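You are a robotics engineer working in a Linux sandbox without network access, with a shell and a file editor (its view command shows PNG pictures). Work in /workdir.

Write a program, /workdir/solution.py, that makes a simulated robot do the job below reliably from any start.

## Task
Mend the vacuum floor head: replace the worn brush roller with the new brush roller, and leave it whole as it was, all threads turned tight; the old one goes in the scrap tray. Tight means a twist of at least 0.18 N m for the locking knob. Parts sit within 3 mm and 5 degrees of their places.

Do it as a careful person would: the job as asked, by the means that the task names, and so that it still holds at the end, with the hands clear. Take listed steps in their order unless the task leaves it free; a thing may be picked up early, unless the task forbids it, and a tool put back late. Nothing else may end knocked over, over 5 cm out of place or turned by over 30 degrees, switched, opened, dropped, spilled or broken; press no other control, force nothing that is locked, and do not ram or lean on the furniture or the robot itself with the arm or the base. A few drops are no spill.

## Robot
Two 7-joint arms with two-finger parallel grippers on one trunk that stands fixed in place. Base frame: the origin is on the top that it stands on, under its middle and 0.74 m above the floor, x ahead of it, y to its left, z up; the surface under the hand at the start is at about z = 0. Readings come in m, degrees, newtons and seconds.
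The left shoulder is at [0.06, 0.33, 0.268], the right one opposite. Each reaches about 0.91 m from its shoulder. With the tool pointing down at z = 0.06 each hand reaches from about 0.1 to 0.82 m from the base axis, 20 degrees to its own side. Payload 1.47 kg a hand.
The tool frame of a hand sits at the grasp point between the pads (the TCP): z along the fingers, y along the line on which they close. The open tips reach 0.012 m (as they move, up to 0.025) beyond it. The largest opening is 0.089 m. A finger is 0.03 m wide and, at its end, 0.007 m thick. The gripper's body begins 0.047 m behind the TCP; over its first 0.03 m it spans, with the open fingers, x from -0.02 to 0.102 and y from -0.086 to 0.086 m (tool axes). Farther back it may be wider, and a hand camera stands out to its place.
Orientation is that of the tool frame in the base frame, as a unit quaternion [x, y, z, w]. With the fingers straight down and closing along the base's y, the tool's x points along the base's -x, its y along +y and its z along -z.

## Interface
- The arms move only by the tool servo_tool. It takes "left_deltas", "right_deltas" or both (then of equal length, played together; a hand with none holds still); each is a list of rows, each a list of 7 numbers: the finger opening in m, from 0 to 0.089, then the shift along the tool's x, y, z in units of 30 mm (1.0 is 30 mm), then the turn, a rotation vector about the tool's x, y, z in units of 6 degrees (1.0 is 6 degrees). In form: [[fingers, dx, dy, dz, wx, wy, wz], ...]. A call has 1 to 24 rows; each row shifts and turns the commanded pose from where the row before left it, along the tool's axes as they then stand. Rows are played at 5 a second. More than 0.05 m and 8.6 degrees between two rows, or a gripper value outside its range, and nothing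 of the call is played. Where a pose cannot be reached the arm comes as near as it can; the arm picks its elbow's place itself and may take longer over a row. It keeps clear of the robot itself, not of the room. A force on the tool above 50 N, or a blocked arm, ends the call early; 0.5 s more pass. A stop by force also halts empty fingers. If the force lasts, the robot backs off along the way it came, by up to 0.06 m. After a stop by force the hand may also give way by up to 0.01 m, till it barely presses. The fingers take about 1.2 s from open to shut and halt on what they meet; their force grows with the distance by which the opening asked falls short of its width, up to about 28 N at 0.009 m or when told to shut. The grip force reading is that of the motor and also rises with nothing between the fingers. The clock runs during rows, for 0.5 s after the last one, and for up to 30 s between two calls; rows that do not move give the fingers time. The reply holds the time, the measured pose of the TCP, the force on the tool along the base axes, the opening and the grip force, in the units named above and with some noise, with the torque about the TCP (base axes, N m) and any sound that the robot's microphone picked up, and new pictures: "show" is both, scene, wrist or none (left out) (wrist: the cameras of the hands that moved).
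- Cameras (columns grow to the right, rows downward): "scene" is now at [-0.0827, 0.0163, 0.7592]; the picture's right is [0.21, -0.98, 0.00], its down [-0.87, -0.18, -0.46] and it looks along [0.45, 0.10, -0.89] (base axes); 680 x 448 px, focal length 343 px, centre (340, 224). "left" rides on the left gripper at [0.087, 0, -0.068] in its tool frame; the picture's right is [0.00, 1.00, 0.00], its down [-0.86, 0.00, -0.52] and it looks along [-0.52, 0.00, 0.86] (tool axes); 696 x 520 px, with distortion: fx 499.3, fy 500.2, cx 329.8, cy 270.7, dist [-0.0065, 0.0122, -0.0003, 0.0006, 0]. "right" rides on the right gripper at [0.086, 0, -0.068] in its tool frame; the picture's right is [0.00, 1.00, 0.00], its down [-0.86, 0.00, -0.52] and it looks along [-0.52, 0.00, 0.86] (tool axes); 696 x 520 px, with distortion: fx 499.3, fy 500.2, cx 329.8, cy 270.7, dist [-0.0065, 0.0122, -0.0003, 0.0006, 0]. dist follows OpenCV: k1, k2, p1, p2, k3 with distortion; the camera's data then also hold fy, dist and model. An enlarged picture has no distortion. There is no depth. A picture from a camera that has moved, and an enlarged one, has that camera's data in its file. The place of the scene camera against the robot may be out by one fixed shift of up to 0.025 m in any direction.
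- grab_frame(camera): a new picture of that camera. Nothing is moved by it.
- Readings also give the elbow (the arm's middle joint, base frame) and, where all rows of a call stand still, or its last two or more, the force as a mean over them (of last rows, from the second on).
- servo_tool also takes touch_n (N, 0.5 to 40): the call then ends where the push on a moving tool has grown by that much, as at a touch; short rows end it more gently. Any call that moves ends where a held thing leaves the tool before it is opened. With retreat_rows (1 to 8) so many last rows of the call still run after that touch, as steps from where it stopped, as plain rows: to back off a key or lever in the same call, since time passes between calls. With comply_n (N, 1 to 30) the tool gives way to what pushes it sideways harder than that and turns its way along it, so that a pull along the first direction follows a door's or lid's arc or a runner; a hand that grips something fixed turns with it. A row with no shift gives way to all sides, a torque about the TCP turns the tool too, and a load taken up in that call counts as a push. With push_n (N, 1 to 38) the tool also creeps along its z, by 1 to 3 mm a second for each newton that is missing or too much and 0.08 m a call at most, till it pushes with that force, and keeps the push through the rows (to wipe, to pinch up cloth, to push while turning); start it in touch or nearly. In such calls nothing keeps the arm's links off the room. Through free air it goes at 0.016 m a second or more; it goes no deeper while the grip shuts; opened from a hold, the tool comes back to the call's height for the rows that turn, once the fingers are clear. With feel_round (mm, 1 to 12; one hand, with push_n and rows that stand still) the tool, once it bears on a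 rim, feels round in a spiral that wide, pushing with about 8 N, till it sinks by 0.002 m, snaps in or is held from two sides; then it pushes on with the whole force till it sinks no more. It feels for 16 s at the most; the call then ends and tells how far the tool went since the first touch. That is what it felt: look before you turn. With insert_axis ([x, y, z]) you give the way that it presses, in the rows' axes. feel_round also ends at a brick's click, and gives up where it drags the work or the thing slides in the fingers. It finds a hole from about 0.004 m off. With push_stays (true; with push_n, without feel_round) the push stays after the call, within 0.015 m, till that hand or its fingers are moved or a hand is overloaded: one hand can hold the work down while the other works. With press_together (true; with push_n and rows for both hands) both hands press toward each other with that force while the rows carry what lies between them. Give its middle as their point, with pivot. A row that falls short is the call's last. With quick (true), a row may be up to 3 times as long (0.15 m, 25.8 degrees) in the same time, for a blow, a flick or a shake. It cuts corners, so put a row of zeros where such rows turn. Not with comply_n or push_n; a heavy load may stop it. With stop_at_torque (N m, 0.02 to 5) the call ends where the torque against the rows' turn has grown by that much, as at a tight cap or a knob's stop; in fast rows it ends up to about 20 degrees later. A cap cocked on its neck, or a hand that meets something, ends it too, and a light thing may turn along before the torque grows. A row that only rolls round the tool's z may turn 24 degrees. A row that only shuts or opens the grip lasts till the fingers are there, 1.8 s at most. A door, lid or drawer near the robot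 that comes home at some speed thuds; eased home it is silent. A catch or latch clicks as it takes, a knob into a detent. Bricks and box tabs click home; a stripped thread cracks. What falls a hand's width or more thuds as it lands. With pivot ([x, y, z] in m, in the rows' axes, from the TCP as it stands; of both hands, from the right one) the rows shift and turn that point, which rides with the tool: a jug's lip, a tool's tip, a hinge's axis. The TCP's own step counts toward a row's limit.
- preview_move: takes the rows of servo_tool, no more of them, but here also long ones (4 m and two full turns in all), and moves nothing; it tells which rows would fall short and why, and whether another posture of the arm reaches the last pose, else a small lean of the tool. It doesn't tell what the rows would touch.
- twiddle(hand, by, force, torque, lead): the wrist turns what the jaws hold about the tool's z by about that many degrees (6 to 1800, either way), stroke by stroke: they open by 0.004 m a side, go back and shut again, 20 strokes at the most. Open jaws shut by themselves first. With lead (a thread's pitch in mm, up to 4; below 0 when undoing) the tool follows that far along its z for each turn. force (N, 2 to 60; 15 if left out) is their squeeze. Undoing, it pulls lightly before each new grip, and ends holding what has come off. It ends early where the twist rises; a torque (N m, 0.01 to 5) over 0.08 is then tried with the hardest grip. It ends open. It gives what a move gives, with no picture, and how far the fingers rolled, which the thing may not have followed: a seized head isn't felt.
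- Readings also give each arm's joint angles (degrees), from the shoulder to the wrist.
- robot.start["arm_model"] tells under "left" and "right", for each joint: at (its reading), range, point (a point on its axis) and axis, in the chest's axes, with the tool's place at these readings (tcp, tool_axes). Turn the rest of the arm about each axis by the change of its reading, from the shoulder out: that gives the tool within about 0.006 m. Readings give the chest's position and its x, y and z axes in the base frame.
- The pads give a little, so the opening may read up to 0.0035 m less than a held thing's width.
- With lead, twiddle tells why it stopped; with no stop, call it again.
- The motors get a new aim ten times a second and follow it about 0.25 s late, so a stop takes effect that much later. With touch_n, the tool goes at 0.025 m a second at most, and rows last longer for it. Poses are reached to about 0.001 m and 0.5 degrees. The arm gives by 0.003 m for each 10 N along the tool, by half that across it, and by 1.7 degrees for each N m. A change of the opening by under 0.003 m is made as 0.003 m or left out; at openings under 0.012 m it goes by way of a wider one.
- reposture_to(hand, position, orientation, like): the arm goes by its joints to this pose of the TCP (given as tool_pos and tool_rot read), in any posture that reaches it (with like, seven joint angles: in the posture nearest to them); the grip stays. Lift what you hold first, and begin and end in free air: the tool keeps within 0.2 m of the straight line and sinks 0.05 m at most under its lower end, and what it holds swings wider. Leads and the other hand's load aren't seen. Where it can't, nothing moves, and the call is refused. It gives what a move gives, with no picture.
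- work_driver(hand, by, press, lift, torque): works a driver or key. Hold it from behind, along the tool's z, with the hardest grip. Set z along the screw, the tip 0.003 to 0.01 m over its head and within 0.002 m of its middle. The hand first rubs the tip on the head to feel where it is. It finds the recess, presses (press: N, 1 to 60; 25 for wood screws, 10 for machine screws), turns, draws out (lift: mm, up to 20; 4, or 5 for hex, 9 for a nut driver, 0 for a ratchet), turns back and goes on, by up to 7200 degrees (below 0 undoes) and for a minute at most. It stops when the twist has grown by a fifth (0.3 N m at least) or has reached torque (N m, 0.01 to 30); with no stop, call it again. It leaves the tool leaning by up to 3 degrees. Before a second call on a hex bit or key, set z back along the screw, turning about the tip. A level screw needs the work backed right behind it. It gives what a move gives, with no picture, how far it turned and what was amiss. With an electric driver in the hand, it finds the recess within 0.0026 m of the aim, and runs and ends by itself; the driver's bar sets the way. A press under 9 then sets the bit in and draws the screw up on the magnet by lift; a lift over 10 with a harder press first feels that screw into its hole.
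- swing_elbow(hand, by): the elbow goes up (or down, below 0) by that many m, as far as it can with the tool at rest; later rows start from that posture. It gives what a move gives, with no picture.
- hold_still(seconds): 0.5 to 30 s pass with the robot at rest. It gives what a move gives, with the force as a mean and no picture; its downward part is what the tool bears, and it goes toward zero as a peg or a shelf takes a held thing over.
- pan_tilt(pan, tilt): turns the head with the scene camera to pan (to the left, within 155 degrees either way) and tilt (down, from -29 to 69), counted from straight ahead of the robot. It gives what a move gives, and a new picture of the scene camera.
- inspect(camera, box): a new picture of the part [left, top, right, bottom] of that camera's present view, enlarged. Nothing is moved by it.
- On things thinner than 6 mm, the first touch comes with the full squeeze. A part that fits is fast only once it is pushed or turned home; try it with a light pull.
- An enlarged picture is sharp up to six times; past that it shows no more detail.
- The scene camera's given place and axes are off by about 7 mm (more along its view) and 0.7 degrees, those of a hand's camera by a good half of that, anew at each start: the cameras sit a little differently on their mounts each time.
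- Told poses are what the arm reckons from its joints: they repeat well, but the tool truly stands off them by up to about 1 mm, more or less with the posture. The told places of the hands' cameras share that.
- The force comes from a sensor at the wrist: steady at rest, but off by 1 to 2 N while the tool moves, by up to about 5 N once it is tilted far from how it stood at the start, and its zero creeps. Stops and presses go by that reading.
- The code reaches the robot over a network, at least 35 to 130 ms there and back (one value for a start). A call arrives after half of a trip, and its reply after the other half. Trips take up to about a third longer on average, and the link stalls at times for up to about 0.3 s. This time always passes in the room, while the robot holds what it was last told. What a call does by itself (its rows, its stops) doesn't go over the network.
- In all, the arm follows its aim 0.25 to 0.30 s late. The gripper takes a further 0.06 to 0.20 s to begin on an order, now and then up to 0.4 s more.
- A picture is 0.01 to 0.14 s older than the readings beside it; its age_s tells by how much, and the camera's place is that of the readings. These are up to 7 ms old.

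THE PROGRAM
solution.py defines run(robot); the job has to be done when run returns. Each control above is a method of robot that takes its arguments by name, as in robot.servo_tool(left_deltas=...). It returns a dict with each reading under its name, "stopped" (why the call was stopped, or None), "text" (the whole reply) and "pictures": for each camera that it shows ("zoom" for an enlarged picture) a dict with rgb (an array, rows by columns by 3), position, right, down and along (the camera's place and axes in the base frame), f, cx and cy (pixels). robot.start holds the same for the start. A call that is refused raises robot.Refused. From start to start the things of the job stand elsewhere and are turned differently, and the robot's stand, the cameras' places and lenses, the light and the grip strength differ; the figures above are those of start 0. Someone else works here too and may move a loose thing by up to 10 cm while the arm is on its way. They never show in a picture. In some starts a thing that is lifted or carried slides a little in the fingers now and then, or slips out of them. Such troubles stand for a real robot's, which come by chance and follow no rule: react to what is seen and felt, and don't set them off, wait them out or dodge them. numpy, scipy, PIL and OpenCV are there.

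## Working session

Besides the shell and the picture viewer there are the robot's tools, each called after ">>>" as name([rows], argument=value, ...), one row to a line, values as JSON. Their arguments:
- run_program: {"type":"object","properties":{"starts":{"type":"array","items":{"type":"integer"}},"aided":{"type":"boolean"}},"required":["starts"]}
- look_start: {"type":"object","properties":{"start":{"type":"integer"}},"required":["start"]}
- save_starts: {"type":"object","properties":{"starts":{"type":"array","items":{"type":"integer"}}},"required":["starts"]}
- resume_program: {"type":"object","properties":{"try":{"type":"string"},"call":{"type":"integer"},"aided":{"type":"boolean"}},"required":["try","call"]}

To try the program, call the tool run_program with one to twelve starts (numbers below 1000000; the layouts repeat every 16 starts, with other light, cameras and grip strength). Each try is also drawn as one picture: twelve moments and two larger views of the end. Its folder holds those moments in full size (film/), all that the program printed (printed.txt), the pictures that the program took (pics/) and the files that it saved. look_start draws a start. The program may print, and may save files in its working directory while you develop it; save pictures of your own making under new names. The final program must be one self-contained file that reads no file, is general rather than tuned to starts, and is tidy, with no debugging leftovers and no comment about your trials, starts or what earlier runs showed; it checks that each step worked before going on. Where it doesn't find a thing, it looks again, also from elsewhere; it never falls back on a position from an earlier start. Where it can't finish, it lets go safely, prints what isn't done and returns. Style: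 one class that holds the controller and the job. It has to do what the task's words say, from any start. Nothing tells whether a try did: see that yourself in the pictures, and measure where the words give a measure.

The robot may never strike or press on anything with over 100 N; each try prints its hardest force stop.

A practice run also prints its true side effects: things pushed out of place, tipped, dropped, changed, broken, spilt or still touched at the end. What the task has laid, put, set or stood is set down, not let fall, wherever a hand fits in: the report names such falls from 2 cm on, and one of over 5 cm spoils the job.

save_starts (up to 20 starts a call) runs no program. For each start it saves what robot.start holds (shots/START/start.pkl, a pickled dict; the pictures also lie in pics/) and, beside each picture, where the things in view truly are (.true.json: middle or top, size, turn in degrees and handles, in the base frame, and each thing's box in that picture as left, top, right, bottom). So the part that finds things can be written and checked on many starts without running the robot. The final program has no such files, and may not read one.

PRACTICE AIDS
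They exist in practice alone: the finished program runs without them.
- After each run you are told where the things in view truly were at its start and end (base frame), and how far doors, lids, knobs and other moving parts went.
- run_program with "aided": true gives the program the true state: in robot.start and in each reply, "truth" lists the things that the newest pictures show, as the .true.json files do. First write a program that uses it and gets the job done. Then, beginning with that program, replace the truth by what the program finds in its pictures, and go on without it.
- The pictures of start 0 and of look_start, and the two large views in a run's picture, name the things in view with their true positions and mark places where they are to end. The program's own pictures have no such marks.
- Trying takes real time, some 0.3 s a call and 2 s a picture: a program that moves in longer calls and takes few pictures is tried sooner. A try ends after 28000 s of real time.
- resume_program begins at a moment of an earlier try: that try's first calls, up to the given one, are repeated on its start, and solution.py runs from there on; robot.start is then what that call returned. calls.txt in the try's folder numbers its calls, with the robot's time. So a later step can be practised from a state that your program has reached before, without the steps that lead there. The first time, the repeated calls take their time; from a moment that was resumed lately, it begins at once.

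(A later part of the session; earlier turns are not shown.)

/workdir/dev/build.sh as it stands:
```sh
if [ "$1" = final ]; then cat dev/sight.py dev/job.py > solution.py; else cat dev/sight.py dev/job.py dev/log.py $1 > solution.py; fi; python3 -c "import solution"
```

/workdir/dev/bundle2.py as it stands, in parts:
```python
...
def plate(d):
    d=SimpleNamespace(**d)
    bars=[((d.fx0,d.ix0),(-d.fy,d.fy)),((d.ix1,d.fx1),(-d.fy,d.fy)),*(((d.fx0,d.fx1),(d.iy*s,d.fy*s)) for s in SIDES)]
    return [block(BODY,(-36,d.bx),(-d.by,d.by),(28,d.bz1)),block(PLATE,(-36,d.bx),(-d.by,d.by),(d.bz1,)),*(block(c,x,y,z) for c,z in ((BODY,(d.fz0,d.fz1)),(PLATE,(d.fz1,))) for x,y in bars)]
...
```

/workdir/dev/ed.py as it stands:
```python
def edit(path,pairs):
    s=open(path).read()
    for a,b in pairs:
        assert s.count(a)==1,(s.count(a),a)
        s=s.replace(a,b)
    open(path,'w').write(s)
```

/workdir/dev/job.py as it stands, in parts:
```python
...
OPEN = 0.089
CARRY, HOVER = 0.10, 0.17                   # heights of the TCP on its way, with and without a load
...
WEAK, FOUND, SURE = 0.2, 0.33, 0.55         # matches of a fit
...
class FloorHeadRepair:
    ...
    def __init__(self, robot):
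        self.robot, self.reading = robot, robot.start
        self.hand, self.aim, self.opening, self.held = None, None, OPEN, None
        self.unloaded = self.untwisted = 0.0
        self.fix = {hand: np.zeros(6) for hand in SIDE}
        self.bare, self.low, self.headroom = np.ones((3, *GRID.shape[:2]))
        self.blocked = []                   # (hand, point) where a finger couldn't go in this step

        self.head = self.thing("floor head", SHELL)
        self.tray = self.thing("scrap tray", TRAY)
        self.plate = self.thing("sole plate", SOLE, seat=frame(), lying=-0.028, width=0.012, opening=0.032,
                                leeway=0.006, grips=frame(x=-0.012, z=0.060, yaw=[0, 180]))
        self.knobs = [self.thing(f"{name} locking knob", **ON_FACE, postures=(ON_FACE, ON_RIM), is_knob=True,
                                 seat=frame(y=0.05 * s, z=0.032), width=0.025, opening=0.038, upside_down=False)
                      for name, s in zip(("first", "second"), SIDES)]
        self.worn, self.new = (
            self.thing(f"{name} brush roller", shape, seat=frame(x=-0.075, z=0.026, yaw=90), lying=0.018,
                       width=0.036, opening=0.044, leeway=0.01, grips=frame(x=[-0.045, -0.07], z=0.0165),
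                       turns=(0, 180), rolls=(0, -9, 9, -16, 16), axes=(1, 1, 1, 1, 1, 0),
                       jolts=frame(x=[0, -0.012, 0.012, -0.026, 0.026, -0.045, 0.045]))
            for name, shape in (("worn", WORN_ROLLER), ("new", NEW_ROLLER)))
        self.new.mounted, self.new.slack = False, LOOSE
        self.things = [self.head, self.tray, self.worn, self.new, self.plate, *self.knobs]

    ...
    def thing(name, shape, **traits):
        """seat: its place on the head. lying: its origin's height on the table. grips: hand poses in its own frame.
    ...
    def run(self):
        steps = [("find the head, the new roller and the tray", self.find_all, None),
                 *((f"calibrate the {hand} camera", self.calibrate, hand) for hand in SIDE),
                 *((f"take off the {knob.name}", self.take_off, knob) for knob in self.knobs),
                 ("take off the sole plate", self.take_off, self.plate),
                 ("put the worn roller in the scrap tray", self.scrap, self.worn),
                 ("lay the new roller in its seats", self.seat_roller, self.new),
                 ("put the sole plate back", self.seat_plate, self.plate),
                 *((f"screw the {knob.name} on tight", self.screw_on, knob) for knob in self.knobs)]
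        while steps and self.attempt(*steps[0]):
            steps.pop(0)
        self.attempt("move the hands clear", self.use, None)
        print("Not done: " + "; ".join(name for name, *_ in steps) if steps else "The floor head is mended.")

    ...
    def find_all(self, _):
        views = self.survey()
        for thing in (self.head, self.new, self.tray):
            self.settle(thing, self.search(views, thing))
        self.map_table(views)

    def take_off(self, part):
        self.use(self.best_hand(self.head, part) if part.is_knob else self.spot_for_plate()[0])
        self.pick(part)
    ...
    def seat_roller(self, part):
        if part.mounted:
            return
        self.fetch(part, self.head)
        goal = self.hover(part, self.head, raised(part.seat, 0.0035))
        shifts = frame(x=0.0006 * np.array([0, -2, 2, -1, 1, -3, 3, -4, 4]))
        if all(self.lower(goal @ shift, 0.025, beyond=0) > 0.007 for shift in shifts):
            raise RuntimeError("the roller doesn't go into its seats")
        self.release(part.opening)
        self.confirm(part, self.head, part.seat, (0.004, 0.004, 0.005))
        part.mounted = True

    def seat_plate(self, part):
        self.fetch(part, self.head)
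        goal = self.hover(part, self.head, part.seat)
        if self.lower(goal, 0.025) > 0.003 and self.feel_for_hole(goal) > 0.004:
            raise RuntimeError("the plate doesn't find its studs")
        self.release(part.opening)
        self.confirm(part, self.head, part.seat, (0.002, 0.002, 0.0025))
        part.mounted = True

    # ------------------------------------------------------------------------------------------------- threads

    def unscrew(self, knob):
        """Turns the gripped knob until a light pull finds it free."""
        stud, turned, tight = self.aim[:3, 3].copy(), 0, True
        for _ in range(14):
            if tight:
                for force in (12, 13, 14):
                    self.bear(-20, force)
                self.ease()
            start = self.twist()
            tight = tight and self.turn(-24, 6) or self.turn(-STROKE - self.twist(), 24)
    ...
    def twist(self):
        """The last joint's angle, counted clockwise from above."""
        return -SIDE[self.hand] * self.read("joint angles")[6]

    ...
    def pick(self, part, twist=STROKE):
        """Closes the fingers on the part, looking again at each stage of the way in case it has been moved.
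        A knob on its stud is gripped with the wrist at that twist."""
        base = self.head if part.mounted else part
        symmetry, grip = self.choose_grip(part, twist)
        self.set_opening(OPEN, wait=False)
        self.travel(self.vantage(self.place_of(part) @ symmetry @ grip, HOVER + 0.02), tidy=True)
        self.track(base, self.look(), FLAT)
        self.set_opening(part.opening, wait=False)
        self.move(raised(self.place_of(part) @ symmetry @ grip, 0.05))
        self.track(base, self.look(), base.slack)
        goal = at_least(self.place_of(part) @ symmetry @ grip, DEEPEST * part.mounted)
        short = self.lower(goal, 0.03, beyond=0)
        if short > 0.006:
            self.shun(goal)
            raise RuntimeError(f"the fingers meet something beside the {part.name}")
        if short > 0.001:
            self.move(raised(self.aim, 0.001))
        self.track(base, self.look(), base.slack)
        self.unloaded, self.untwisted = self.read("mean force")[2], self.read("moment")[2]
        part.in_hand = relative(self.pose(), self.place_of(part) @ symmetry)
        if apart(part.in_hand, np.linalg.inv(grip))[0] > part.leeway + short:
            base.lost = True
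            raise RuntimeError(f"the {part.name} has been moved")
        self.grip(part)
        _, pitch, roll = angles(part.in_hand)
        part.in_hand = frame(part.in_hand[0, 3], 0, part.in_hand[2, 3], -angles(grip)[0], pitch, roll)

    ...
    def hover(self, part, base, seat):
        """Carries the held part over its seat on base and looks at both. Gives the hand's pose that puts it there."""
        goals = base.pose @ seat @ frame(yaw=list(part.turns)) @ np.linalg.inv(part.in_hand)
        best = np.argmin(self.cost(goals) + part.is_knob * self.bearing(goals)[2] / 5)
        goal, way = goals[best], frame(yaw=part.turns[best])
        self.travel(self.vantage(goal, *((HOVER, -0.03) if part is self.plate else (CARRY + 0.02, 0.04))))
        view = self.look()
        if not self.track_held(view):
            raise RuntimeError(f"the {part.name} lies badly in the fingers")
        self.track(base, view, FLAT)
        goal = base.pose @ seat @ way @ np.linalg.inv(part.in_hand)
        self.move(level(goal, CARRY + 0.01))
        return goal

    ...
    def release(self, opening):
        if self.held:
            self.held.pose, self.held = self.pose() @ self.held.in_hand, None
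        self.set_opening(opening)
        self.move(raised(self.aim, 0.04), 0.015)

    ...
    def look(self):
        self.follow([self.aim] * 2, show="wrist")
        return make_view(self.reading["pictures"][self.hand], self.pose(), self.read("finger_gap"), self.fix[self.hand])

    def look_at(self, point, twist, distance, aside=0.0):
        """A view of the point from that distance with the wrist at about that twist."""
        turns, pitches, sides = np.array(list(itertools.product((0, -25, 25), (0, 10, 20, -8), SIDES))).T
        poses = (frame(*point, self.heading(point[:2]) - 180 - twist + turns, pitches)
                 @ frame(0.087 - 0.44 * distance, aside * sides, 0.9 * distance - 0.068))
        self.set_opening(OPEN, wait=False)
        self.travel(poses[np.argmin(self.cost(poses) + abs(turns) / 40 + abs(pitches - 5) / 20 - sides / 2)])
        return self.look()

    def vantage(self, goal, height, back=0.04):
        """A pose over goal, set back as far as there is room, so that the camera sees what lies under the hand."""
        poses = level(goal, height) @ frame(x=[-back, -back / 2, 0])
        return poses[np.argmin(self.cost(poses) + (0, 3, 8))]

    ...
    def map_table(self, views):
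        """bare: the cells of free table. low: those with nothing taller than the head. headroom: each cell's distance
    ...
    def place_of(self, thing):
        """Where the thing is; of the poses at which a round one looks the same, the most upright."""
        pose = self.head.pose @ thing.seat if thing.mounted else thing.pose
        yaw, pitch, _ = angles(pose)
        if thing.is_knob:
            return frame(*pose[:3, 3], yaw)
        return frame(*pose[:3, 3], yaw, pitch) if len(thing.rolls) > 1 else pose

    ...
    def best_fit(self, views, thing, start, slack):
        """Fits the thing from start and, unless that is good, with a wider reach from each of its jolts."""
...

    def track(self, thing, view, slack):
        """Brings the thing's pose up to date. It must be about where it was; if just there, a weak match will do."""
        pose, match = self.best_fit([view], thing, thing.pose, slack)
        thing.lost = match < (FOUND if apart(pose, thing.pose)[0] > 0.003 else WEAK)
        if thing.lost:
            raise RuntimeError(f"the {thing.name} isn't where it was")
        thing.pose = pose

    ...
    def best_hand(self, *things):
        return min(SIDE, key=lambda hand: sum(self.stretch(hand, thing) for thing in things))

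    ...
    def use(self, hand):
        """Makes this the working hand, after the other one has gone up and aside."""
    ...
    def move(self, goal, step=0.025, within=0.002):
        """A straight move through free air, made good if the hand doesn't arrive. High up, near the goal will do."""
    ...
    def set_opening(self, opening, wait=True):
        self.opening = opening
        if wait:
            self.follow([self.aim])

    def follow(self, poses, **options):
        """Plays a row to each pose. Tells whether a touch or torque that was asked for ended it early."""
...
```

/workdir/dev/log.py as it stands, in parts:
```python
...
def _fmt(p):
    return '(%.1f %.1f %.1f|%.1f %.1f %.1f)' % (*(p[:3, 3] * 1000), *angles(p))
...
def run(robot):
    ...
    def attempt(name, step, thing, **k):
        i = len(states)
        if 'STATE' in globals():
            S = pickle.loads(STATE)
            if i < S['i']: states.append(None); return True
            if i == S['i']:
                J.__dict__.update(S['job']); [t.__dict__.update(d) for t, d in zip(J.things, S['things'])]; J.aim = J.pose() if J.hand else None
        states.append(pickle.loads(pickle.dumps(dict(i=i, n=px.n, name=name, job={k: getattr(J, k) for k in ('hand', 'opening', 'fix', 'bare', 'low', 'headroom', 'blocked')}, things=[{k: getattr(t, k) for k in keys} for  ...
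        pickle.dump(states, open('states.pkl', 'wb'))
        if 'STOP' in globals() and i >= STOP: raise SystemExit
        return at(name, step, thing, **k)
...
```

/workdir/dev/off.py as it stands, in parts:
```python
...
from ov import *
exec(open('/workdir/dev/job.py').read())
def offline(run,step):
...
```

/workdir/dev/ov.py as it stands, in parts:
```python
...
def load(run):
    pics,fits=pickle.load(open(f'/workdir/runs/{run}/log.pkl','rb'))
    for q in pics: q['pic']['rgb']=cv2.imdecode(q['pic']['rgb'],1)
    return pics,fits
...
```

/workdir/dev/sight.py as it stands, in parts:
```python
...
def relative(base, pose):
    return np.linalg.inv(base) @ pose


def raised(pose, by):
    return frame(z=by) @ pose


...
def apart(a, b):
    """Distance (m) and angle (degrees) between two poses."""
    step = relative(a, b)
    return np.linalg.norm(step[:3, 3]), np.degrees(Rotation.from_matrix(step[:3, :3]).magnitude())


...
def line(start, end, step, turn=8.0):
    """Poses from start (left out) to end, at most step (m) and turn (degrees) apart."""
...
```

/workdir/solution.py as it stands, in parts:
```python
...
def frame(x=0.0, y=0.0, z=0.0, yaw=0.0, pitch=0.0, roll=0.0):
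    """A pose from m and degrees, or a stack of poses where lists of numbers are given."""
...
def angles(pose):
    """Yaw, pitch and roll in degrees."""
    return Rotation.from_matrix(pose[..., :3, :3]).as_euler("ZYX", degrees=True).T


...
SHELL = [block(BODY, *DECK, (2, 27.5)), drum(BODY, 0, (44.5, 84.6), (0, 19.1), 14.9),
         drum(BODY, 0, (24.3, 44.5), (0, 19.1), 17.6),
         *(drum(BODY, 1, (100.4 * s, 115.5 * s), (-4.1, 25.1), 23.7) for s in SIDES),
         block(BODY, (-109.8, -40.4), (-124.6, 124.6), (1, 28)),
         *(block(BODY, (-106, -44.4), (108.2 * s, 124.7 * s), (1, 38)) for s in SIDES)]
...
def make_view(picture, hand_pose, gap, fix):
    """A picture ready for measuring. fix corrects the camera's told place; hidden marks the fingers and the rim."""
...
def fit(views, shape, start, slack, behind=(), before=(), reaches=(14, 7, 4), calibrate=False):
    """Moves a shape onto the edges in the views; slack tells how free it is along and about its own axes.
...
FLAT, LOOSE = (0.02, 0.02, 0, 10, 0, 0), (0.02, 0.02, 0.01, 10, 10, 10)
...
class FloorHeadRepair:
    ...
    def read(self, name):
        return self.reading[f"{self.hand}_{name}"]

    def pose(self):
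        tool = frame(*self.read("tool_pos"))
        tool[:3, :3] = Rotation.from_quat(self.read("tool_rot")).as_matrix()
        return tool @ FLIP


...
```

```bash
cd /workdir; ls runs/037_start115/pics | wc -l; ls runs/037_start115/pics | grep png | tr '\n' ' '; echo; ls runs/037_start118/pics | grep png | tr '\n' ' '; f=$(ls runs/037_start115/pics/*.json | tail -1); head -c 700 $f; echo; cat dev/ov.py
```

```text
194
000_left.png 000_right.png 000_scene.png 012_right.png 035_left.png 041_left.png 047_left.png 056_right.png 061_right.png 079_left.png 085_left.png 091_left.png 096_left.png 117_right.png 123_right.png 129_right.png 133_right.png 139_right.png 141_right.png 145_right.png 219_right.png 232_right.png 234_right.png 237_right.png 311_right.png 322_right.png 324_right.png 327_right.png 336_right.png 348_right.png 350_right.png 354_right.png 364_right.png 371_right.png 383_left.png 385_left.png 388_left.png 397_left.png 404_left.png 417_right.png 419_right.png 422_right.png 430_right.png 434_right.png 440_right.png 442_right.png 445_right.png 453_right.png 457_right.png 463_right.png 465_right.png 468_right.png 477_right.png 481_right.png 487_right.png 489_right.png 492_right.png 501_right.png 505_right.png 511_right.png 513_right.png 516_right.png 524_right.png 528_right.png 533_right.png 535_right.png 539_right.png 547_right.png 551_right.png 556_right.png 558_right.png 561_right.png 570_right.png 574_right.png 579_right.png 581_right.png 584_right.png 593_right.png 598_right.png 603_right.png 605_right.png 608_right.png 616_right.png 620_right.png 626_right.png 628_right.png 631_right.png 639_right.png 643_right.png 648_right.png 650_right.png 653_right.png 662_right.png 666_right.png 671_right.png 673_right.png 676_right.png 
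000_left.png 000_right.png 000_scene.png 012_right.png 026_left.png 032_left.png 038_left.png 047_right.png 052_right.png 069_left.png 075_left.png 082_left.png 088_left.png 1026_right.png 1033_right.png 1035_right.png 1038_right.png 1045_right.png 107_right.png 1109_right.png 112_right.png 117_right.png 122_right.png 128_right.png 130_right.png 134_right.png 205_right.png 222_right.png 224_right.png 227_right.png 300_right.png 312_right.png 314_right.png 318_right.png 327_right.png 338_right.png 340_right.png 343_right.png 352_right.png 359_right.png 370_left.png 372_left.png 375_left.png 385_left.png 393_left.png 408_right.png 410_right.png 430_left.png 435_left.png 451_right.png 453_right.png 457_right.png 479_left.png 483_left.png 502_right.png 504_right.png 508_right.png 531_left.png 536_left.png 556_right.png 558_right.png 562_right.png 586_left.png 590_left.png 611_right.png 613_right.png 616_right.png 639_left.png 643_left.png 661_right.png 663_right.png 666_right.png 690_left.png 695_left.png 715_right.png 717_right.png 720_right.png 743_left.png 747_left.png 763_right.png 765_right.png 769_right.png 794_left.png 798_left.png 819_right.png 821_right.png 824_right.png 848_left.png 853_left.png 873_right.png 875_right.png 878_right.png 903_left.png 907_left.png 927_right.png 929_right.png 932_right.png 943_right.png 950_right.png 957_right.png 959_right.png 962_right.png 969_right.png {"position": [0.347, -0.2704, 0.1008], "right": [-1.0, 0.0025, -0.0047], "down": [-0.0003, 0.8576, 0.5143], "along": [0.0054, 0.5143, -0.8576], "f": 499.3, "cx": 329.8, "cy": 270.7, "fy": 500.2, "dist": [-0.0065, 0.0122, -0.0003, 0.0006, 0], "model": "radial", "age_s": 0.053}
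"""python3 dev/ov.py run out n[:name] ...  overlays of the last fit that used picture n"""
import sys,pickle; sys.path.insert(0,'/workdir')
exec(open('/workdir/dev/sight.py').read())
def load(run):
    pics,fits=pickle.load(open(f'/workdir/runs/{run}/log.pkl','rb'))
    for q in pics: q['pic']['rgb']=cv2.imdecode(q['pic']['rgb'],1)
    return pics,fits
def view_of(q,fix=None): return make_view(q['pic'],q['pose'],q['gap'],q['fix'].copy() if fix is None else fix)
def draw(v,shape,pose,behind=(),before=(),reach=4):
    im=np.uint8(v.rgb[...,::-1]).copy(); im=np.uint8(255*(im/255)**0.7)
    pts,nor,pix,found=find_edges(v,shape,pose,behind,before,reach)
    if len(pts):
        pr=project(v,apply(pose,pts)); e=((pr-pix)*nor).sum(1)
        for p,f,x in zip(pr,found,e):
            cv2.circle(im,tuple(np.int32(p*16)),22,(0,255,0) if f and abs(x)<1.2 else (0,255,255) if f and abs(x)<2.5 else (0,0,255),-1,cv2.LINE_AA,4)
    return im
def tile(ims,cols=2,scale=1):
    while len(ims)%cols: ims.append(ims[0]*0)
    m=np.vstack([np.hstack(ims[i:i+cols]) for i in range(0,len(ims),cols)])
    return cv2.resize(m,None,fx=scale,fy=scale,interpolation=cv2.INTER_AREA)
if __name__=='__main__':
    pics,fits=load(sys.argv[1]); ims=[]
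    for a in sys.argv[3:]:
        n,_,name=a.partition(':'); n=int(n); i=[k for k,q in enumerate(pics) if q['n']==n][0]; q=pics[i]
        F=[f for f in fits if f['n']>=n and name in f['name']]; F=[f for f in F if f['n']==F[0]['n']]
        f=max(F,key=lambda f:f['match']) if F else None
        v=view_of(q,f.get('fix') if f else None)
        im=draw(v,f['shape'],f['pose'],f.get('behind',()),f.get('before',())) if f else np.uint8(v.rgb[...,::-1]).copy()
        cv2.putText(im,f"{n} {f['name']} {f['match']:.2f}" if f else str(n),(5,20),0,0.6,(255,0,0),2); ims.append(im)
    cv2.imwrite(sys.argv[2],tile(ims,2 if len(ims)<5 else 3,1 if len(ims)<5 else 0.75))
```

```bash
cd /workdir; python3 - <<'E'
import cv2,numpy as np
A=[f'runs/037_start115/pics/{n}_right.png' for n in (417,419,422,430)]+[f'runs/037_start118/pics/{n}_right.png' for n in (408,451,453,457)]
ims=[cv2.putText(cv2.imread(a),a[-25:],(5,20),0,0.7,(255,0,0),2) for a in A]
m=np.vstack([np.hstack(ims[:4]),np.hstack(ims[4:])]); cv2.imwrite('/tmp/a.png',cv2.resize(m,None,fx=0.7,fy=0.7,interpolation=cv2.INTER_AREA))
E
sed -n 44,75p runs/037_start115/calls.txt | head -3
```

```text
44 56.0 s servo_tool
45 57.5 s reposture_to
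46 58.5 s servo_tool
```

View /tmp/a.png

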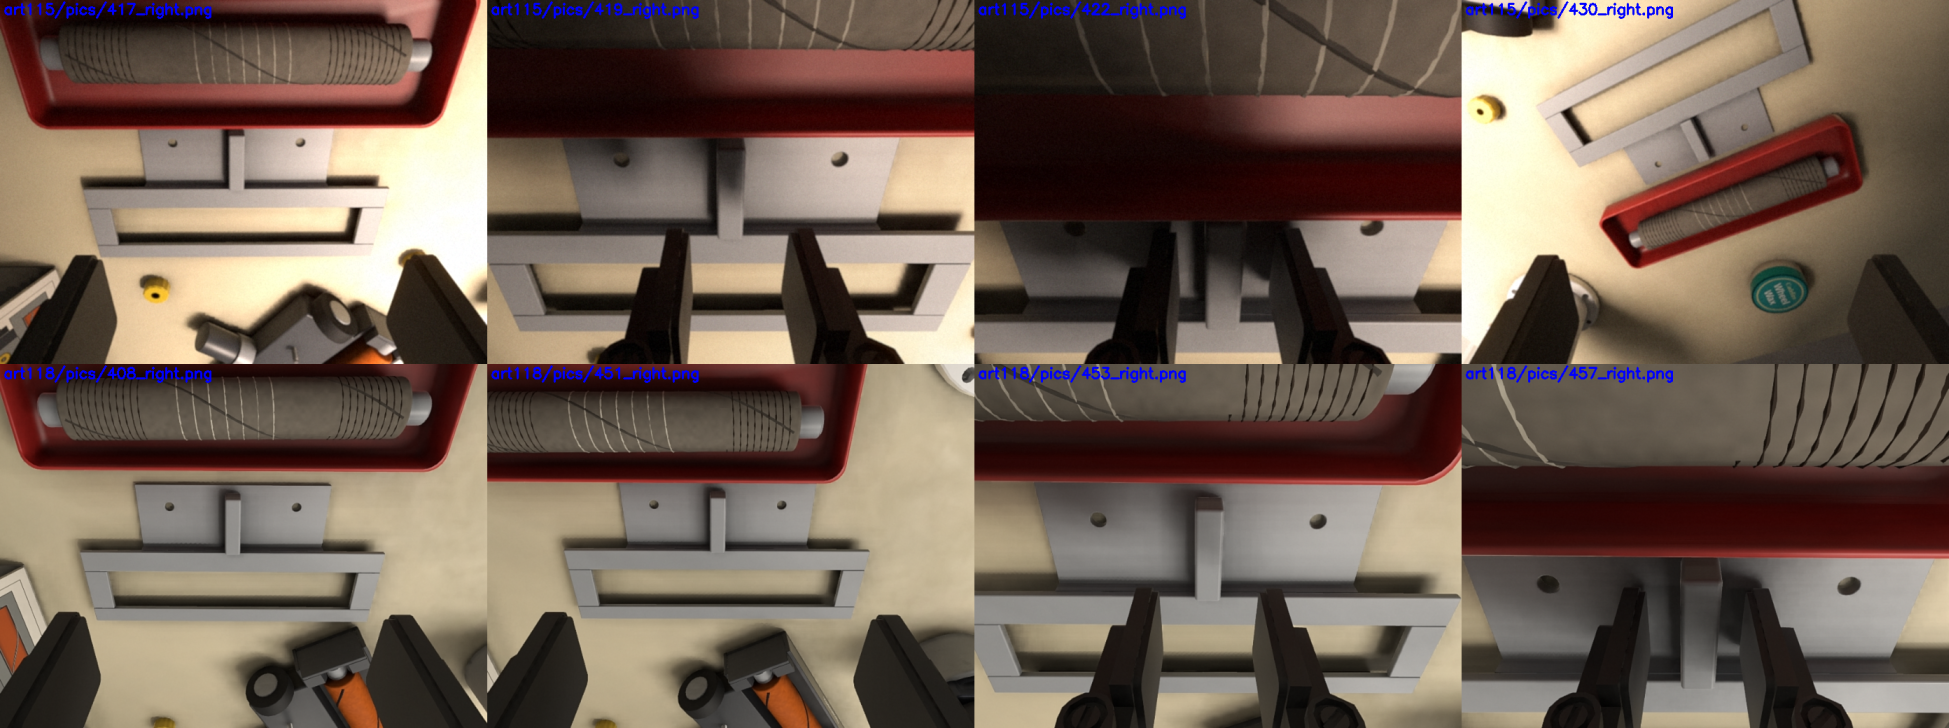

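```bash
cd /workdir; cat > /tmp/drift.py <<'E'
import glob,re,numpy as np
rows=[]
for f in sorted(glob.glob('/workdir/runs/03[0346]_*/log.txt')):
    t=open(f).read(); parts=re.split(r'> attempt ',t)[1:]
    P=[]
    for p in parts:
        m=re.findall(r'fit floor head v\d m(\S+) \((\S+) (\S+) \S+\|(\S+)',p)
        m=[list(map(float,x)) for x in m if float(x[0])>0.6]
        P.append(m)
    try:
        first=np.array(P[3][0][1:]); seq=[np.array(m[0][1:]) for m in P[3:11]]+[np.array(P[10][-1][1:])]
    except Exception: continue
    d=np.diff(seq,axis=0); tot=seq[-1]-first
    rows.append((f[14:-8],np.hypot(*tot[:2]),(tot[2]+180)%360-180,np.hypot(d[:,0],d[:,1]),(d[:,2]+180)%360-180))
for r in sorted(rows,key=lambda r:-abs(r[2]))[:8]: print(r[0],'%.0f mm %.0f deg'%r[1:3],np.round(r[3]).astype(int),np.round(r[4]).astype(int))
print(len(rows),'mm',np.percentile([r[1] for r in rows],[50,90,100]).round(),'deg',np.percentile([abs(r[2]) for r in rows],[50,90,100]).round())
print('mean per step',np.mean([r[3] for r in rows],0).round(1),np.mean([r[4] for r in rows],0).round(1))
E
python3 /tmp/drift.py
cat > /tmp/d112.py <<'E'
import sys,glob,json; sys.path.insert(0,'/workdir')
from solution import *
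run=sys.argv[1]; pose=frame(*eval(sys.argv[2]))
for f in sorted(glob.glob(f'/workdir/runs/{run}/pics/*t.png'),key=lambda f:int(f.split('/')[-1].split('_')[0]))[8:]:
    d=json.load(open(f[:-4]+'.json')); d['rgb']=cv2.imread(f)[...,::-1]
    cam=np.array(d['position'])
    if cam[2]<0.2: continue
    R=np.column_stack([-(np.array(d['down'])*-0.86+np.array(d['along'])*-0.52),d['right'],-(np.array(d['down'])*-0.52+np.array(d['along'])*0.86)])
    H=np.eye(4); H[:3,:3]=R; H[:3,3]=cam-R@np.array([-0.087,0,0.068])
    v=make_view(d,H,0.089,np.zeros(6))
    p,m=max((fit([v],SHELL,pose@frame(yaw=y),FLAT,reaches=(36,18,8,4)) for y in (0,-8)),key=lambda r:r[1])
    if m>0.5: pose=p; print(f.split('/')[-1],round(m,2),np.round(p[:2,3]*1000),round(angles(p)[0],1))
E
python3 /tmp/d112.py 037_start112 "(0.3146,0.0498,0,-47)"
```

```text
033_start49 5 mm -16 deg [3 2 1 2 1 1 2 8] [  2   1   0   0   0   0 -10  -8]
034_start78 6 mm -15 deg [ 1  1  2  0  2 10  1  6] [  1   1   0   1   1 -12   1  -8]
030_start21 7 mm -13 deg [2 3 0 0 2 1 1 9] [  2   2   0   0  -1   0  -6 -10]
034_start64 3 mm -13 deg [2 1 0 1 0 2 8 6] [  1   2   0   0   0   0 -12  -4]
034_start69 17 mm -13 deg [ 1  1  1  0  1  5  3 12] [  0   1   0   0   0   0  -3 -11]
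036_start108 7 mm -12 deg [3 0 1 0 1 2 4 5] [  2   1   0   0   0   1 -10  -5]
036_start83 6 mm -10 deg [1 1 0 1 1 8 1 4] [ 0  2  0  0  0 -8  0 -4]
030_start30 9 mm -10 deg [1 1 0 2 2 1 3 4] [ 0  1  0  0  0  0 -8 -3]
41 mm [ 6. 10. 17.] deg [ 6. 13. 16.]
mean per step [1.5 1.6 0.7 1.  1.1 2.1 2.7 5.2] [ 1.   1.5  0.   0.1 -0.  -0.8 -3.5 -4.5]
```

```bash
cd /workdir; ls runs/037_start112/pics | wc -l; sed -i 's/if m>0.5: pose=p; print/if m>0.3: pose=p\n    if m>0.2: print/; s/fit(\[v\],SHELL,pose@frame(yaw=y),FLAT,reaches=(36,18,8,4)) for y in (0,-8))/fit([v],S,pose@frame(yaw=y),FLAT,reaches=(36,18,8,4)) for y in (0,-8) for S in (SHELL+STUDS,SHELL+SOLE_RIM+SOLE))/' /tmp/d112.py; sed -i 's/^    H=np.eye(4)/    R=Rotation.from_matrix(R).as_matrix(); M=Rotation.from_matrix(np.column_stack([d[k] for k in ("right","down","along")])).as_matrix(); d.update(right=M[:,0],down=M[:,1],along=M[:,2])\n    H=np.eye(4)/' /tmp/d112.py; python3 /tmp/d112.py 037_start112 "(0.3146,0.0498,0,-47)"
```

```text
108
069_left.png 0.41 [325.  52.] -47.6
075_left.png 0.22 [327.  46.] -51.6
082_left.png 0.38 [316.  43.] -46.6
087_left.png 0.32 [309.  50.] -45.4
109_right.png 0.46 [315.  50.] -47.6
113_right.png 0.27 [318.  50.] -47.7
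120_right.png 0.53 [311.  46.] -47.6
125_right.png 0.46 [315.  51.] -47.9
131_right.png 0.53 [316.  51.] -47.8
220_right.png 0.37 [318.  49.] -47.2
315_left.png 0.41 [317.  43.] -46.2
350_right.png 0.33 [313.  44.] -47.3
410_left.png 0.2 [278.  35.] -49.5
440_left.png 0.21 [300.  44.] -50.2
445_left.png 0.23 [312.  34.] -50.6
532_right.png 0.34 [322.  54.] -54.5
611_right.png 0.28 [324.  49.] -65.3
```

```bash
cd /workdir; cp dev/job.py dev/job_037.bak; cat > /tmp/e.py <<'E'
import sys; sys.path.insert(0,'/workdir/dev')
from ed import edit
edit('/workdir/dev/job.py',[
("""        self.blocked = []                   # (hand, point) where a finger couldn't go in this step
""","""        self.blocked = []                   # (hand, point) where a finger couldn't go in this step
        self.sightings = []                 # where things lay each time a hand came for one in this step
        self.home = None                    # where the head was found
"""),
("""self.screw_on, knob) for knob in self.knobs)]
""","""self.screw_on, knob) for knob in self.knobs),
                 ("leave the head where it was", self.put_back, self.head)]
"""),
("""        self.blocked = []
        for _ in range(tries):""","""        self.blocked, self.sightings = [], []
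        for _ in range(tries):"""),
("""        self.map_table(views)

""","""        self.map_table(views)
        self.home = self.head.pose

"""),
("""        part.mounted = True

    # ------------------------------------------------------------------------------------------------- threads
""",'''        part.mounted = True

    def put_back(self, head):
        """Slides the head back by the plate's rib if the work has shifted or turned it far."""
        if not self.has_strayed():
            return
        self.use(self.best_hand(head))
        self.pick(self.plate)
        grip, head.lost = relative(head.pose, self.aim), True
        self.follow(line(self.aim, self.home @ grip, 0.004, 2), touch_n=15)
        head.pose = frame(*(self.pose() @ np.linalg.inv(grip))[:2, 3], 0, angles(self.pose())[0] - angles(grip)[0])
        self.release(self.plate.opening)
        self.track(head, self.look_down(), FLAT)
        if self.has_strayed():
            raise RuntimeError("it doesn't slide back")

    def has_strayed(self):
        distance, angle = apart(self.home, self.head.pose)
        return distance > 0.035 or angle > 22

    # ------------------------------------------------------------------------------------------------- threads
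'''),
('''        """Closes the fingers on the part, looking again at each stage of the way in case it has been moved.
        A knob on its stud is gripped with the wrist at that twist."""''',
'''        """Closes the fingers on the part, looking again at each stage of the way in case it has been moved. From
        close by, a neighbour may hide its outline, so the closest looks are left out where it has lain still through
        earlier tries. A knob on its stud is gripped with the wrist at that twist."""'''),
("""        self.track(base, self.look(), FLAT)
        self.set_opening(part.opening, wait=False)
        self.move(raised(self.place_of(part) @ symmetry @ grip, 0.05))
        self.track(base, self.look(), base.slack)
""","""        self.track(base, self.look(), FLAT)
        tries = sum(apart(base.pose, earlier)[0] < 0.003 for earlier in self.sightings)
        self.sightings.append(base.pose)
        self.set_opening(part.opening, wait=False)
        self.move(raised(self.place_of(part) @ symmetry @ grip, 0.05))
        if tries < 2:
            self.track(base, self.look(), base.slack)
"""),
("""        self.track(base, self.look(), base.slack)
        self.unloaded, self.untwisted""","""        view = self.look()
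        if tries < 1:
            self.track(base, view, base.slack)
        self.unloaded, self.untwisted"""),
("""        self.set_opening(OPEN, wait=False)
        self.move(self.vantage(self.aim, HOVER + 0.02))
        view = self.look()
""","""        view = self.look_down()
"""),
("""    def look_at(self, point""",'''    def look_down(self):
        """A view from above of where the hand has just worked."""
        self.set_opening(OPEN, wait=False)
        self.move(self.vantage(self.aim, HOVER + 0.02))
        return self.look()

    def look_at(self, point'''),
])
edit('/workdir/dev/log.py',[("'headroom', 'blocked')","'headroom', 'blocked', 'home')")])
E
python3 /tmp/e.py
cat > dev/xg.py <<'E'
# forced put-back: pretend that the head had lain elsewhere
def go(J, px):
    put_back = J.put_back; first = [True]
    def forced(head):
        if first:
            first.pop(); s = 1 if px.rng.random() < 0.7 else -1
            J.home = head.pose @ frame(*px.rng.uniform(-0.02, 0.02, 2), 0, 25 * s); print('  HOME', _fmt(head.pose), _fmt(J.home))
        put_back(head)
    J.put_back = forced
    J.run()
AUDIT = 1
E
sh dev/build.sh dev/xg.py; awk 'length>120 {print FNR": "$0}' dev/job.py; sed -n '/def pick/,/def choose_grip/p' dev/job.py
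```

```text
    def pick(self, part, twist=STROKE):
        """Closes the fingers on the part, looking again at each stage of the way in case it has been moved. From
        close by, a neighbour may hide its outline, so the closest looks are left out where it has lain still through
        earlier tries. A knob on its stud is gripped with the wrist at that twist."""
        base = self.head if part.mounted else part
        symmetry, grip = self.choose_grip(part, twist)
        self.set_opening(OPEN, wait=False)
        self.travel(self.vantage(self.place_of(part) @ symmetry @ grip, HOVER + 0.02), tidy=True)
        self.track(base, self.look(), FLAT)
        tries = sum(apart(base.pose, earlier)[0] < 0.003 for earlier in self.sightings)
        self.sightings.append(base.pose)
        self.set_opening(part.opening, wait=False)
        self.move(raised(self.place_of(part) @ symmetry @ grip, 0.05))
        if tries < 2:
            self.track(base, self.look(), base.slack)
        goal = at_least(self.place_of(part) @ symmetry @ grip, DEEPEST * part.mounted)
        short = self.lower(goal, 0.03, beyond=0)
        if short > 0.006:
            self.shun(goal)
            raise RuntimeError(f"the fingers meet something beside the {part.name}")
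        if short > 0.001:
            self.move(raised(self.aim, 0.001))
        view = self.look()
        if tries < 1:
            self.track(base, view, base.slack)
        self.unloaded, self.untwisted = self.read("mean force")[2], self.read("moment")[2]
        part.in_hand = relative(self.pose(), self.place_of(part) @ symmetry)
        if apart(part.in_hand, np.linalg.inv(grip))[0] > part.leeway + short:
            base.lost = True
            raise RuntimeError(f"the {part.name} has been moved")
        self.grip(part)
        _, pitch, roll = angles(part.in_hand)
        part.in_hand = frame(part.in_hand[0, 3], 0, part.in_hand[2, 3], -angles(grip)[0], pitch, roll)

    def choose_grip(self, part, twist):
```

```bash
cd /workdir; cat > /tmp/e.py <<'E'
import sys; sys.path.insert(0,'/workdir/dev')
from ed import edit
edit('/workdir/dev/job.py',[
('''        """Closes the fingers on the part, looking again at each stage of the way in case it has been moved. From
        close by, a neighbour may hide its outline, so the closest looks are left out where it has lain still through
        earlier tries. A knob on its stud is gripped with the wrist at that twist."""
        base = self.head if part.mounted else part
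''','''        """Closes the fingers on the part, looking again at each stage of the way in case it has been moved. A
        neighbour may hide it from close by: the more often it has been found at the same place, the less a poor
        look counts. A knob on its stud is gripped with the wrist at that twist."""
        base = self.head if part.mounted else part
        repeats = sum(apart(base.pose, earlier)[0] < 0.003 for earlier in self.sightings)
        self.sightings.append(base.pose)
'''),
("""        self.track(base, self.look(), FLAT)
        tries = sum(apart(base.pose, earlier)[0] < 0.003 for earlier in self.sightings)
        self.sightings.append(base.pose)
""","""        self.track(base, self.look(), FLAT, known=repeats > 2)
"""),
("""        if tries < 2:
            self.track(base, self.look(), base.slack)
""","""        self.track(base, self.look(), base.slack, known=repeats > 1)
"""),
("        if tries < 1:\n","        if not repeats:\n"),
('''    def track(self, thing, view, slack):
        """Brings the thing's pose up to date. It must be about where it was; if just there, a weak match will do."""
        pose, match = self.best_fit([view], thing, thing.pose, slack)
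''','''    def track(self, thing, view, slack, known=False):
        """Brings the thing's pose up to date. It must be about where it was; if just there, a weak match will do.
        Against a place that is known, only a sure match counts."""
        pose, match = self.best_fit([view], thing, thing.pose, slack)
        if known and match < SURE:
            return
'''),
("where things lay each time a hand came for one in this step","where a thing lay each time that a hand set out for it in this step"),
])
E
python3 /tmp/e.py; sh dev/build.sh dev/xg.py; awk 'length>120 {print FNR": "$0}' dev/job.py
```

```text
(no output)
```

>>> run_program(starts=[115,118,112,124,125,126,127,104], aided=true)

```text
start 115: the program ran to its end; ended at 1060 s after 663 calls; force stops 0; side effects: none; picture: runs/038_start115/film.png
truly, at the start (base frame, m): vacuum floor head middle [0.308, 0.078, 0.024], turned -128.0 degrees; new brush roller middle [0.211, 0.454, 0.018], turned 170.0 degrees; sole plate middle [0.282, 0.099, 0.037], turned -128.0 degrees; locking knob middle [0.349, 0.11, 0.039], turned -128.0 degrees; locking knob middle [0.287, 0.031, 0.039], turned -128.0 degrees; worn brush roller middle [0.258, 0.117, 0.026], turned -128.0 degrees; scrap tray top [0.35, -0.26, 0.004], turned -90.0 degrees; leaflet middle [0.622, 0.147, 0.133], turned -90.0 degrees; brush rest middle [0.34, 0.335, 0.013], turned -90.0 degrees; scrap tray middle [0.35, -0.26, 0.015], turned -90.0 degrees; motor filters box middle [0.38, 0.64, 0.07], turned -78.0 degrees
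truly, at the end (base frame, m): vacuum floor head middle [0.306, 0.085, 0.024], turned -104.0 degrees; new brush roller middle [0.246, 0.1, 0.026], turned -104.0 degrees; sole plate middle [0.274, 0.092, 0.037], turned -104.0 degrees; locking knob middle [0.33, 0.13, 0.039], turned 119.0 degrees; locking knob middle [0.306, 0.033, 0.039], turned -103.0 degrees; worn brush roller middle [0.35, -0.265, 0.022], turned 180.0 degrees; scrap tray top [0.35, -0.26, 0.004], turned -90.0 degrees; brush rest middle [0.34, 0.335, 0.013], turned -90.0 degrees; leaflet middle [0.622, 0.147, 0.133], turned -90.0 degrees; motor filters box middle [0.38, 0.64, 0.07], turned -78.0 degrees; scrap tray middle [0.35, -0.26, 0.015], turned -90.0 degrees
While trying to put the sole plate back: the sole plate isn't where it was
The floor head is mended.

start 118: the program ran to its end; ended at 1008 s after 620 calls; force stops 0; side effects: none; picture: runs/038_start118/film.png
truly, at the start (base frame, m): vacuum floor head middle [0.2, 0.099, 0.024], turned -66.0 degrees; new brush roller middle [0.341, 0.471, 0.018], turned 148.0 degrees; sole plate middle [0.17, 0.085, 0.037], turned -66.0 degrees; locking knob middle [0.191, 0.15, 0.039], turned -66.0 degrees; locking knob middle [0.232, 0.059, 0.039], turned -66.0 degrees; worn brush roller middle [0.143, 0.073, 0.026], turned -66.0 degrees; scrap tray top [0.3, -0.26, 0.004], turned -90.0 degrees; leaflet middle [0.574, 0.087, 0.133], turned -89.0 degrees; motor filters box middle [0.33, 0.64, 0.07], turned -78.0 degrees; brush rest middle [0.29, 0.335, 0.013], turned -90.0 degrees; scrap tray middle [0.3, -0.26, 0.015], turned -90.0 degrees
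truly, at the end (base frame, m): vacuum floor head middle [0.193, 0.118, 0.024], turned -95.0 degrees; new brush roller middle [0.131, 0.123, 0.026], turned 85.0 degrees; sole plate middle [0.16, 0.12, 0.037], turned -95.0 degrees; locking knob middle [0.21, 0.167, 0.039], turned -117.0 degrees; locking knob middle [0.202, 0.067, 0.039], turned -13.0 degrees; worn brush roller middle [0.301, -0.254, 0.022], turned 0.0 degrees; scrap tray top [0.3, -0.26, 0.004], turned -90.0 degrees; brush rest middle [0.29, 0.335, 0.013], turned -90.0 degrees; leaflet middle [0.574, 0.087, 0.133], turned -89.0 degrees; motor filters box middle [0.33, 0.64, 0.07], turned -78.0 degrees; scrap tray middle [0.3, -0.26, 0.015], turned -90.0 degrees
The floor head is mended.
REFUSED reposture_to it found no way there; nothing moved

start 112: the program ran to its end; ended at 1099 s after 662 calls; force stops 0; side effects: none; picture: runs/038_start112/film.png
truly, at the start (base frame, m): vacuum floor head middle [0.306, 0.059, 0.024], turned -137.0 degrees; new brush roller middle [0.344, 0.428, 0.018], turned -146.0 degrees; sole plate middle [0.284, 0.083, 0.037], turned -137.0 degrees; locking knob middle [0.352, 0.084, 0.039], turned -137.0 degrees; locking knob middle [0.278, 0.016, 0.039], turned -137.0 degrees; worn brush roller middle [0.264, 0.105, 0.026], turned -137.0 degrees; scrap tray top [0.4, -0.26, 0.004], turned -90.0 degrees; leaflet middle [0.655, 0.117, 0.133], turned -90.0 degrees; brush rest middle [0.412, 0.333, 0.013], turned -84.0 degrees; scrap tray middle [0.4, -0.26, 0.015], turned -90.0 degrees; motor filters box middle [0.43, 0.64, 0.07], turned -78.0 degrees; wheel wax tin lid middle [0.41, -0.42, 0.027], turned -90.0 degrees
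truly, at the end (base frame, m): vacuum floor head middle [0.304, 0.034, 0.024], turned -131.0 degrees; new brush roller middle [0.257, 0.075, 0.026], turned 49.0 degrees; sole plate middle [0.279, 0.056, 0.037], turned -131.0 degrees; locking knob middle [0.346, 0.064, 0.039], turned 151.0 degrees; locking knob middle [0.281, -0.012, 0.039], turned 153.0 degrees; worn brush roller middle [0.4, -0.255, 0.022], turned -180.0 degrees; scrap tray top [0.4, -0.26, 0.004], turned -90.0 degrees; brush rest middle [0.412, 0.333, 0.013], turned -84.0 degrees; leaflet middle [0.655, 0.117, 0.133], turned -90.0 degrees; scrap tray middle [0.4, -0.26, 0.015], turned -90.0 degrees; motor filters box middle [0.43, 0.64, 0.07], turned -78.0 degrees
While trying to put the sole plate back: the sole plate slipped out of the fingers
The floor head is mended.

start 124: the program ran to its end; ended at 1041 s after 673 calls; force stops 0; side effects: none; picture: runs/038_start124/film.png
truly, at the start (base frame, m): vacuum floor head middle [0.248, 0.191, 0.024], turned -99.0 degrees; new brush roller middle [0.416, 0.541, 0.021], turned -167.0 degrees; sole plate middle [0.215, 0.196, 0.037], turned -99.0 degrees; locking knob middle [0.268, 0.238, 0.039], turned -99.0 degrees; locking knob middle [0.252, 0.139, 0.039], turned -99.0 degrees; worn brush roller middle [0.185, 0.201, 0.026], turned -99.0 degrees; scrap tray top [0.43, 0.115, 0.004], turned 180.0 degrees; scrap tray middle [0.43, 0.115, 0.015], turned 180.0 degrees; brush rest middle [0.358, 0.456, 0.013], turned -104.0 degrees; leaflet middle [0.627, 0.239, 0.133], turned -83.0 degrees; motor filters box middle [0.43, 0.74, 0.07], turned -78.0 degrees
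truly, at the end (base frame, m): vacuum floor head middle [0.229, 0.209, 0.024], turned -122.0 degrees; new brush roller middle [0.176, 0.242, 0.026], turned 58.0 degrees; sole plate middle [0.201, 0.228, 0.037], turned -122.0 degrees; locking knob middle [0.266, 0.244, 0.039], turned -47.0 degrees; locking knob middle [0.213, 0.16, 0.039], turned 133.0 degrees; worn brush roller middle [0.435, 0.116, 0.022], turned -90.0 degrees; scrap tray top [0.43, 0.115, 0.004], turned 180.0 degrees; scrap tray middle [0.43, 0.115, 0.015], turned 180.0 degrees; brush rest middle [0.358, 0.456, 0.013], turned -104.0 degrees; leaflet middle [0.627, 0.239, 0.133], turned -83.0 degrees; motor filters box middle [0.43, 0.74, 0.07], turned -78.0 degrees
While trying to put the worn roller in the scrap tray: the worn brush roller doesn't sit in its place
The floor head is mended.

start 125: the program ran to its end; ended at 1044 s after 647 calls; force stops 0; side effects: none; picture: runs/038_start125/film.png
truly, at the start (base frame, m): vacuum floor head middle [0.252, 0.055, 0.024], turned -127.0 degrees; new brush roller middle [0.432, 0.421, 0.024], turned -81.0 degrees; sole plate middle [0.225, 0.075, 0.037], turned -127.0 degrees; locking knob middle [0.292, 0.087, 0.039], turned -127.0 degrees; locking knob middle [0.232, 0.007, 0.039], turned -127.0 degrees; worn brush roller middle [0.201, 0.092, 0.026], turned -127.0 degrees; scrap tray top [0.4, -0.26, 0.004], turned -90.0 degrees; brush rest middle [0.422, 0.351, 0.013], turned -107.0 degrees; leaflet middle [0.557, 0.028, 0.133], turned -94.0 degrees; motor filters box middle [0.43, 0.64, 0.07], turned -78.0 degrees; scrap tray middle [0.4, -0.26, 0.015], turned -90.0 degrees
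truly, at the end (base frame, m): vacuum floor head middle [0.228, 0.037, 0.024], turned -100.0 degrees; new brush roller middle [0.166, 0.049, 0.026], turned 80.0 degrees; sole plate middle [0.194, 0.043, 0.037], turned -100.0 degrees; locking knob middle [0.249, 0.084, 0.039], turned 89.0 degrees; locking knob middle [0.231, -0.015, 0.039], turned 16.0 degrees; worn brush roller middle [0.4, -0.255, 0.022], turned 180.0 degrees; scrap tray top [0.4, -0.26, 0.004], turned -90.0 degrees; leaflet middle [0.557, 0.028, 0.133], turned -94.0 degrees; brush rest middle [0.422, 0.351, 0.013], turned -107.0 degrees; scrap tray middle [0.4, -0.26, 0.015], turned -90.0 degrees; motor filters box middle [0.43, 0.64, 0.07], turned -78.0 degrees
The floor head is mended.

start 126: the program ran to its end; ended at 1099 s after 698 calls; force stops 0; side effects: none; picture: runs/038_start126/film.png
truly, at the start (base frame, m): vacuum floor head middle [0.257, 0.061, 0.024], turned -115.0 degrees; new brush roller middle [0.137, 0.444, 0.018], turned -9.0 degrees; sole plate middle [0.227, 0.075, 0.037], turned -115.0 degrees; locking knob middle [0.289, 0.101, 0.039], turned -115.0 degrees; locking knob middle [0.248, 0.01, 0.039], turned -115.0 degrees; worn brush roller middle [0.2, 0.087, 0.026], turned -115.0 degrees; scrap tray top [0.3, -0.26, 0.004], turned -90.0 degrees; leaflet middle [0.519, 0.176, 0.133], turned -90.0 degrees; brush rest middle [0.29, 0.335, 0.013], turned -90.0 degrees; motor filters box middle [0.33, 0.64, 0.07], turned -78.0 degrees; scrap tray middle [0.3, -0.26, 0.015], turned -90.0 degrees
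truly, at the end (base frame, m): vacuum floor head middle [0.263, 0.077, 0.024], turned -148.0 degrees; new brush roller middle [0.23, 0.129, 0.026], turned 32.0 degrees; sole plate middle [0.245, 0.104, 0.037], turned -148.0 degrees; locking knob middle [0.312, 0.093, 0.039], turned -22.0 degrees; locking knob middle [0.227, 0.039, 0.039], turned 55.0 degrees; worn brush roller middle [0.3, -0.259, 0.022], turned -180.0 degrees; scrap tray top [0.3, -0.26, 0.004], turned -90.0 degrees; leaflet middle [0.519, 0.176, 0.133], turned -90.0 degrees; brush rest middle [0.29, 0.335, 0.013], turned -90.0 degrees; scrap tray middle [0.3, -0.26, 0.015], turned -90.0 degrees; motor filters box middle [0.33, 0.64, 0.07], turned -78.0 degrees
While trying to take off the sole plate: the sole plate slipped out of the fingers
The floor head is mended.

start 127: the program ran to its end; ended at 1337 s after 868 calls; force stops 0; side effects: none; picture: runs/038_start127/film.png
truly, at the start (base frame, m): vacuum floor head middle [0.222, 0.076, 0.024], turned -84.0 degrees; new brush roller middle [0.239, 0.408, 0.024], turned -117.0 degrees; sole plate middle [0.189, 0.073, 0.037], turned -84.0 degrees; locking knob middle [0.23, 0.127, 0.039], turned -84.0 degrees; locking knob middle [0.24, 0.028, 0.039], turned -84.0 degrees; worn brush roller middle [0.16, 0.07, 0.026], turned -84.0 degrees; scrap tray top [0.3, -0.26, 0.004], turned -90.0 degrees; leaflet middle [0.519, 0.218, 0.133], turned -90.0 degrees; brush rest middle [0.245, 0.34, 0.013], turned -78.0 degrees; motor filters box middle [0.33, 0.64, 0.07], turned -78.0 degrees; scrap tray middle [0.3, -0.26, 0.015], turned -90.0 degrees
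truly, at the end (base frame, m): vacuum floor head middle [0.223, 0.043, 0.024], turned -65.0 degrees; new brush roller middle [0.165, 0.017, 0.026], turned 115.0 degrees; sole plate middle [0.192, 0.028, 0.037], turned -65.0 degrees; locking knob middle [0.213, 0.094, 0.039], turned 167.0 degrees; locking knob middle [0.255, 0.003, 0.039], turned 121.0 degrees; worn brush roller middle [0.299, -0.273, 0.022], turned 0.0 degrees; scrap tray top [0.3, -0.26, 0.004], turned -90.0 degrees; brush rest middle [0.245, 0.34, 0.013], turned -78.0 degrees; leaflet middle [0.519, 0.218, 0.133], turned -90.0 degrees; scrap tray middle [0.3, -0.26, 0.015], turned -90.0 degrees; motor filters box middle [0.33, 0.64, 0.07], turned -78.0 degrees
While trying to screw the first locking knob on tight: it doesn't take the thread
The floor head is mended.

start 104: the program ran to its end; ended at 1058 s after 654 calls; force stops 0; side effects: none; picture: runs/038_start104/film.png
truly, at the start (base frame, m): vacuum floor head middle [0.313, -0.375, 0.024], turned -55.0 degrees; new brush roller middle [0.241, 0.099, 0.022], turned 84.0 degrees; sole plate middle [0.285, -0.394, 0.037], turned -55.0 degrees; locking knob middle [0.294, -0.327, 0.039], turned -55.0 degrees; locking knob middle [0.352, -0.409, 0.039], turned -55.0 degrees; worn brush roller middle [0.261, -0.411, 0.026], turned -55.0 degrees; scrap tray top [0.35, -0.61, 0.004], turned -90.0 degrees; brush rest middle [0.275, 0.002, 0.013], turned -60.0 degrees; leaflet middle [0.585, -0.307, 0.133], turned -91.0 degrees; motor filters box middle [0.38, 0.29, 0.07], turned -78.0 degrees; wheel wax tin lid middle [0.36, -0.77, 0.027], turned -90.0 degrees; wheel wax tin middle [0.36, -0.77, 0.013], turned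 -90.0 degrees; scrap tray middle [0.35, -0.61, 0.015], turned -90.0 degrees
truly, at the end (base frame, m): vacuum floor head middle [0.301, -0.396, 0.024], turned -33.0 degrees; new brush roller middle [0.268, -0.449, 0.026], turned -33.0 degrees; sole plate middle [0.283, -0.424, 0.037], turned -33.0 degrees; locking knob middle [0.266, -0.358, 0.039], turned 125.0 degrees; locking knob middle [0.35, -0.413, 0.039], turned 11.0 degrees; worn brush roller middle [0.351, -0.616, 0.022], turned 0.0 degrees; scrap tray middle [0.35, -0.61, 0.015], turned -90.0 degrees; leaflet middle [0.585, -0.307, 0.133], turned -91.0 degrees; brush rest middle [0.275, 0.002, 0.013], turned -60.0 degrees; motor filters box middle [0.38, 0.29, 0.07], turned -78.0 degrees
While trying to put the sole plate back: the sole plate isn't where it was
The floor head is mended.
```

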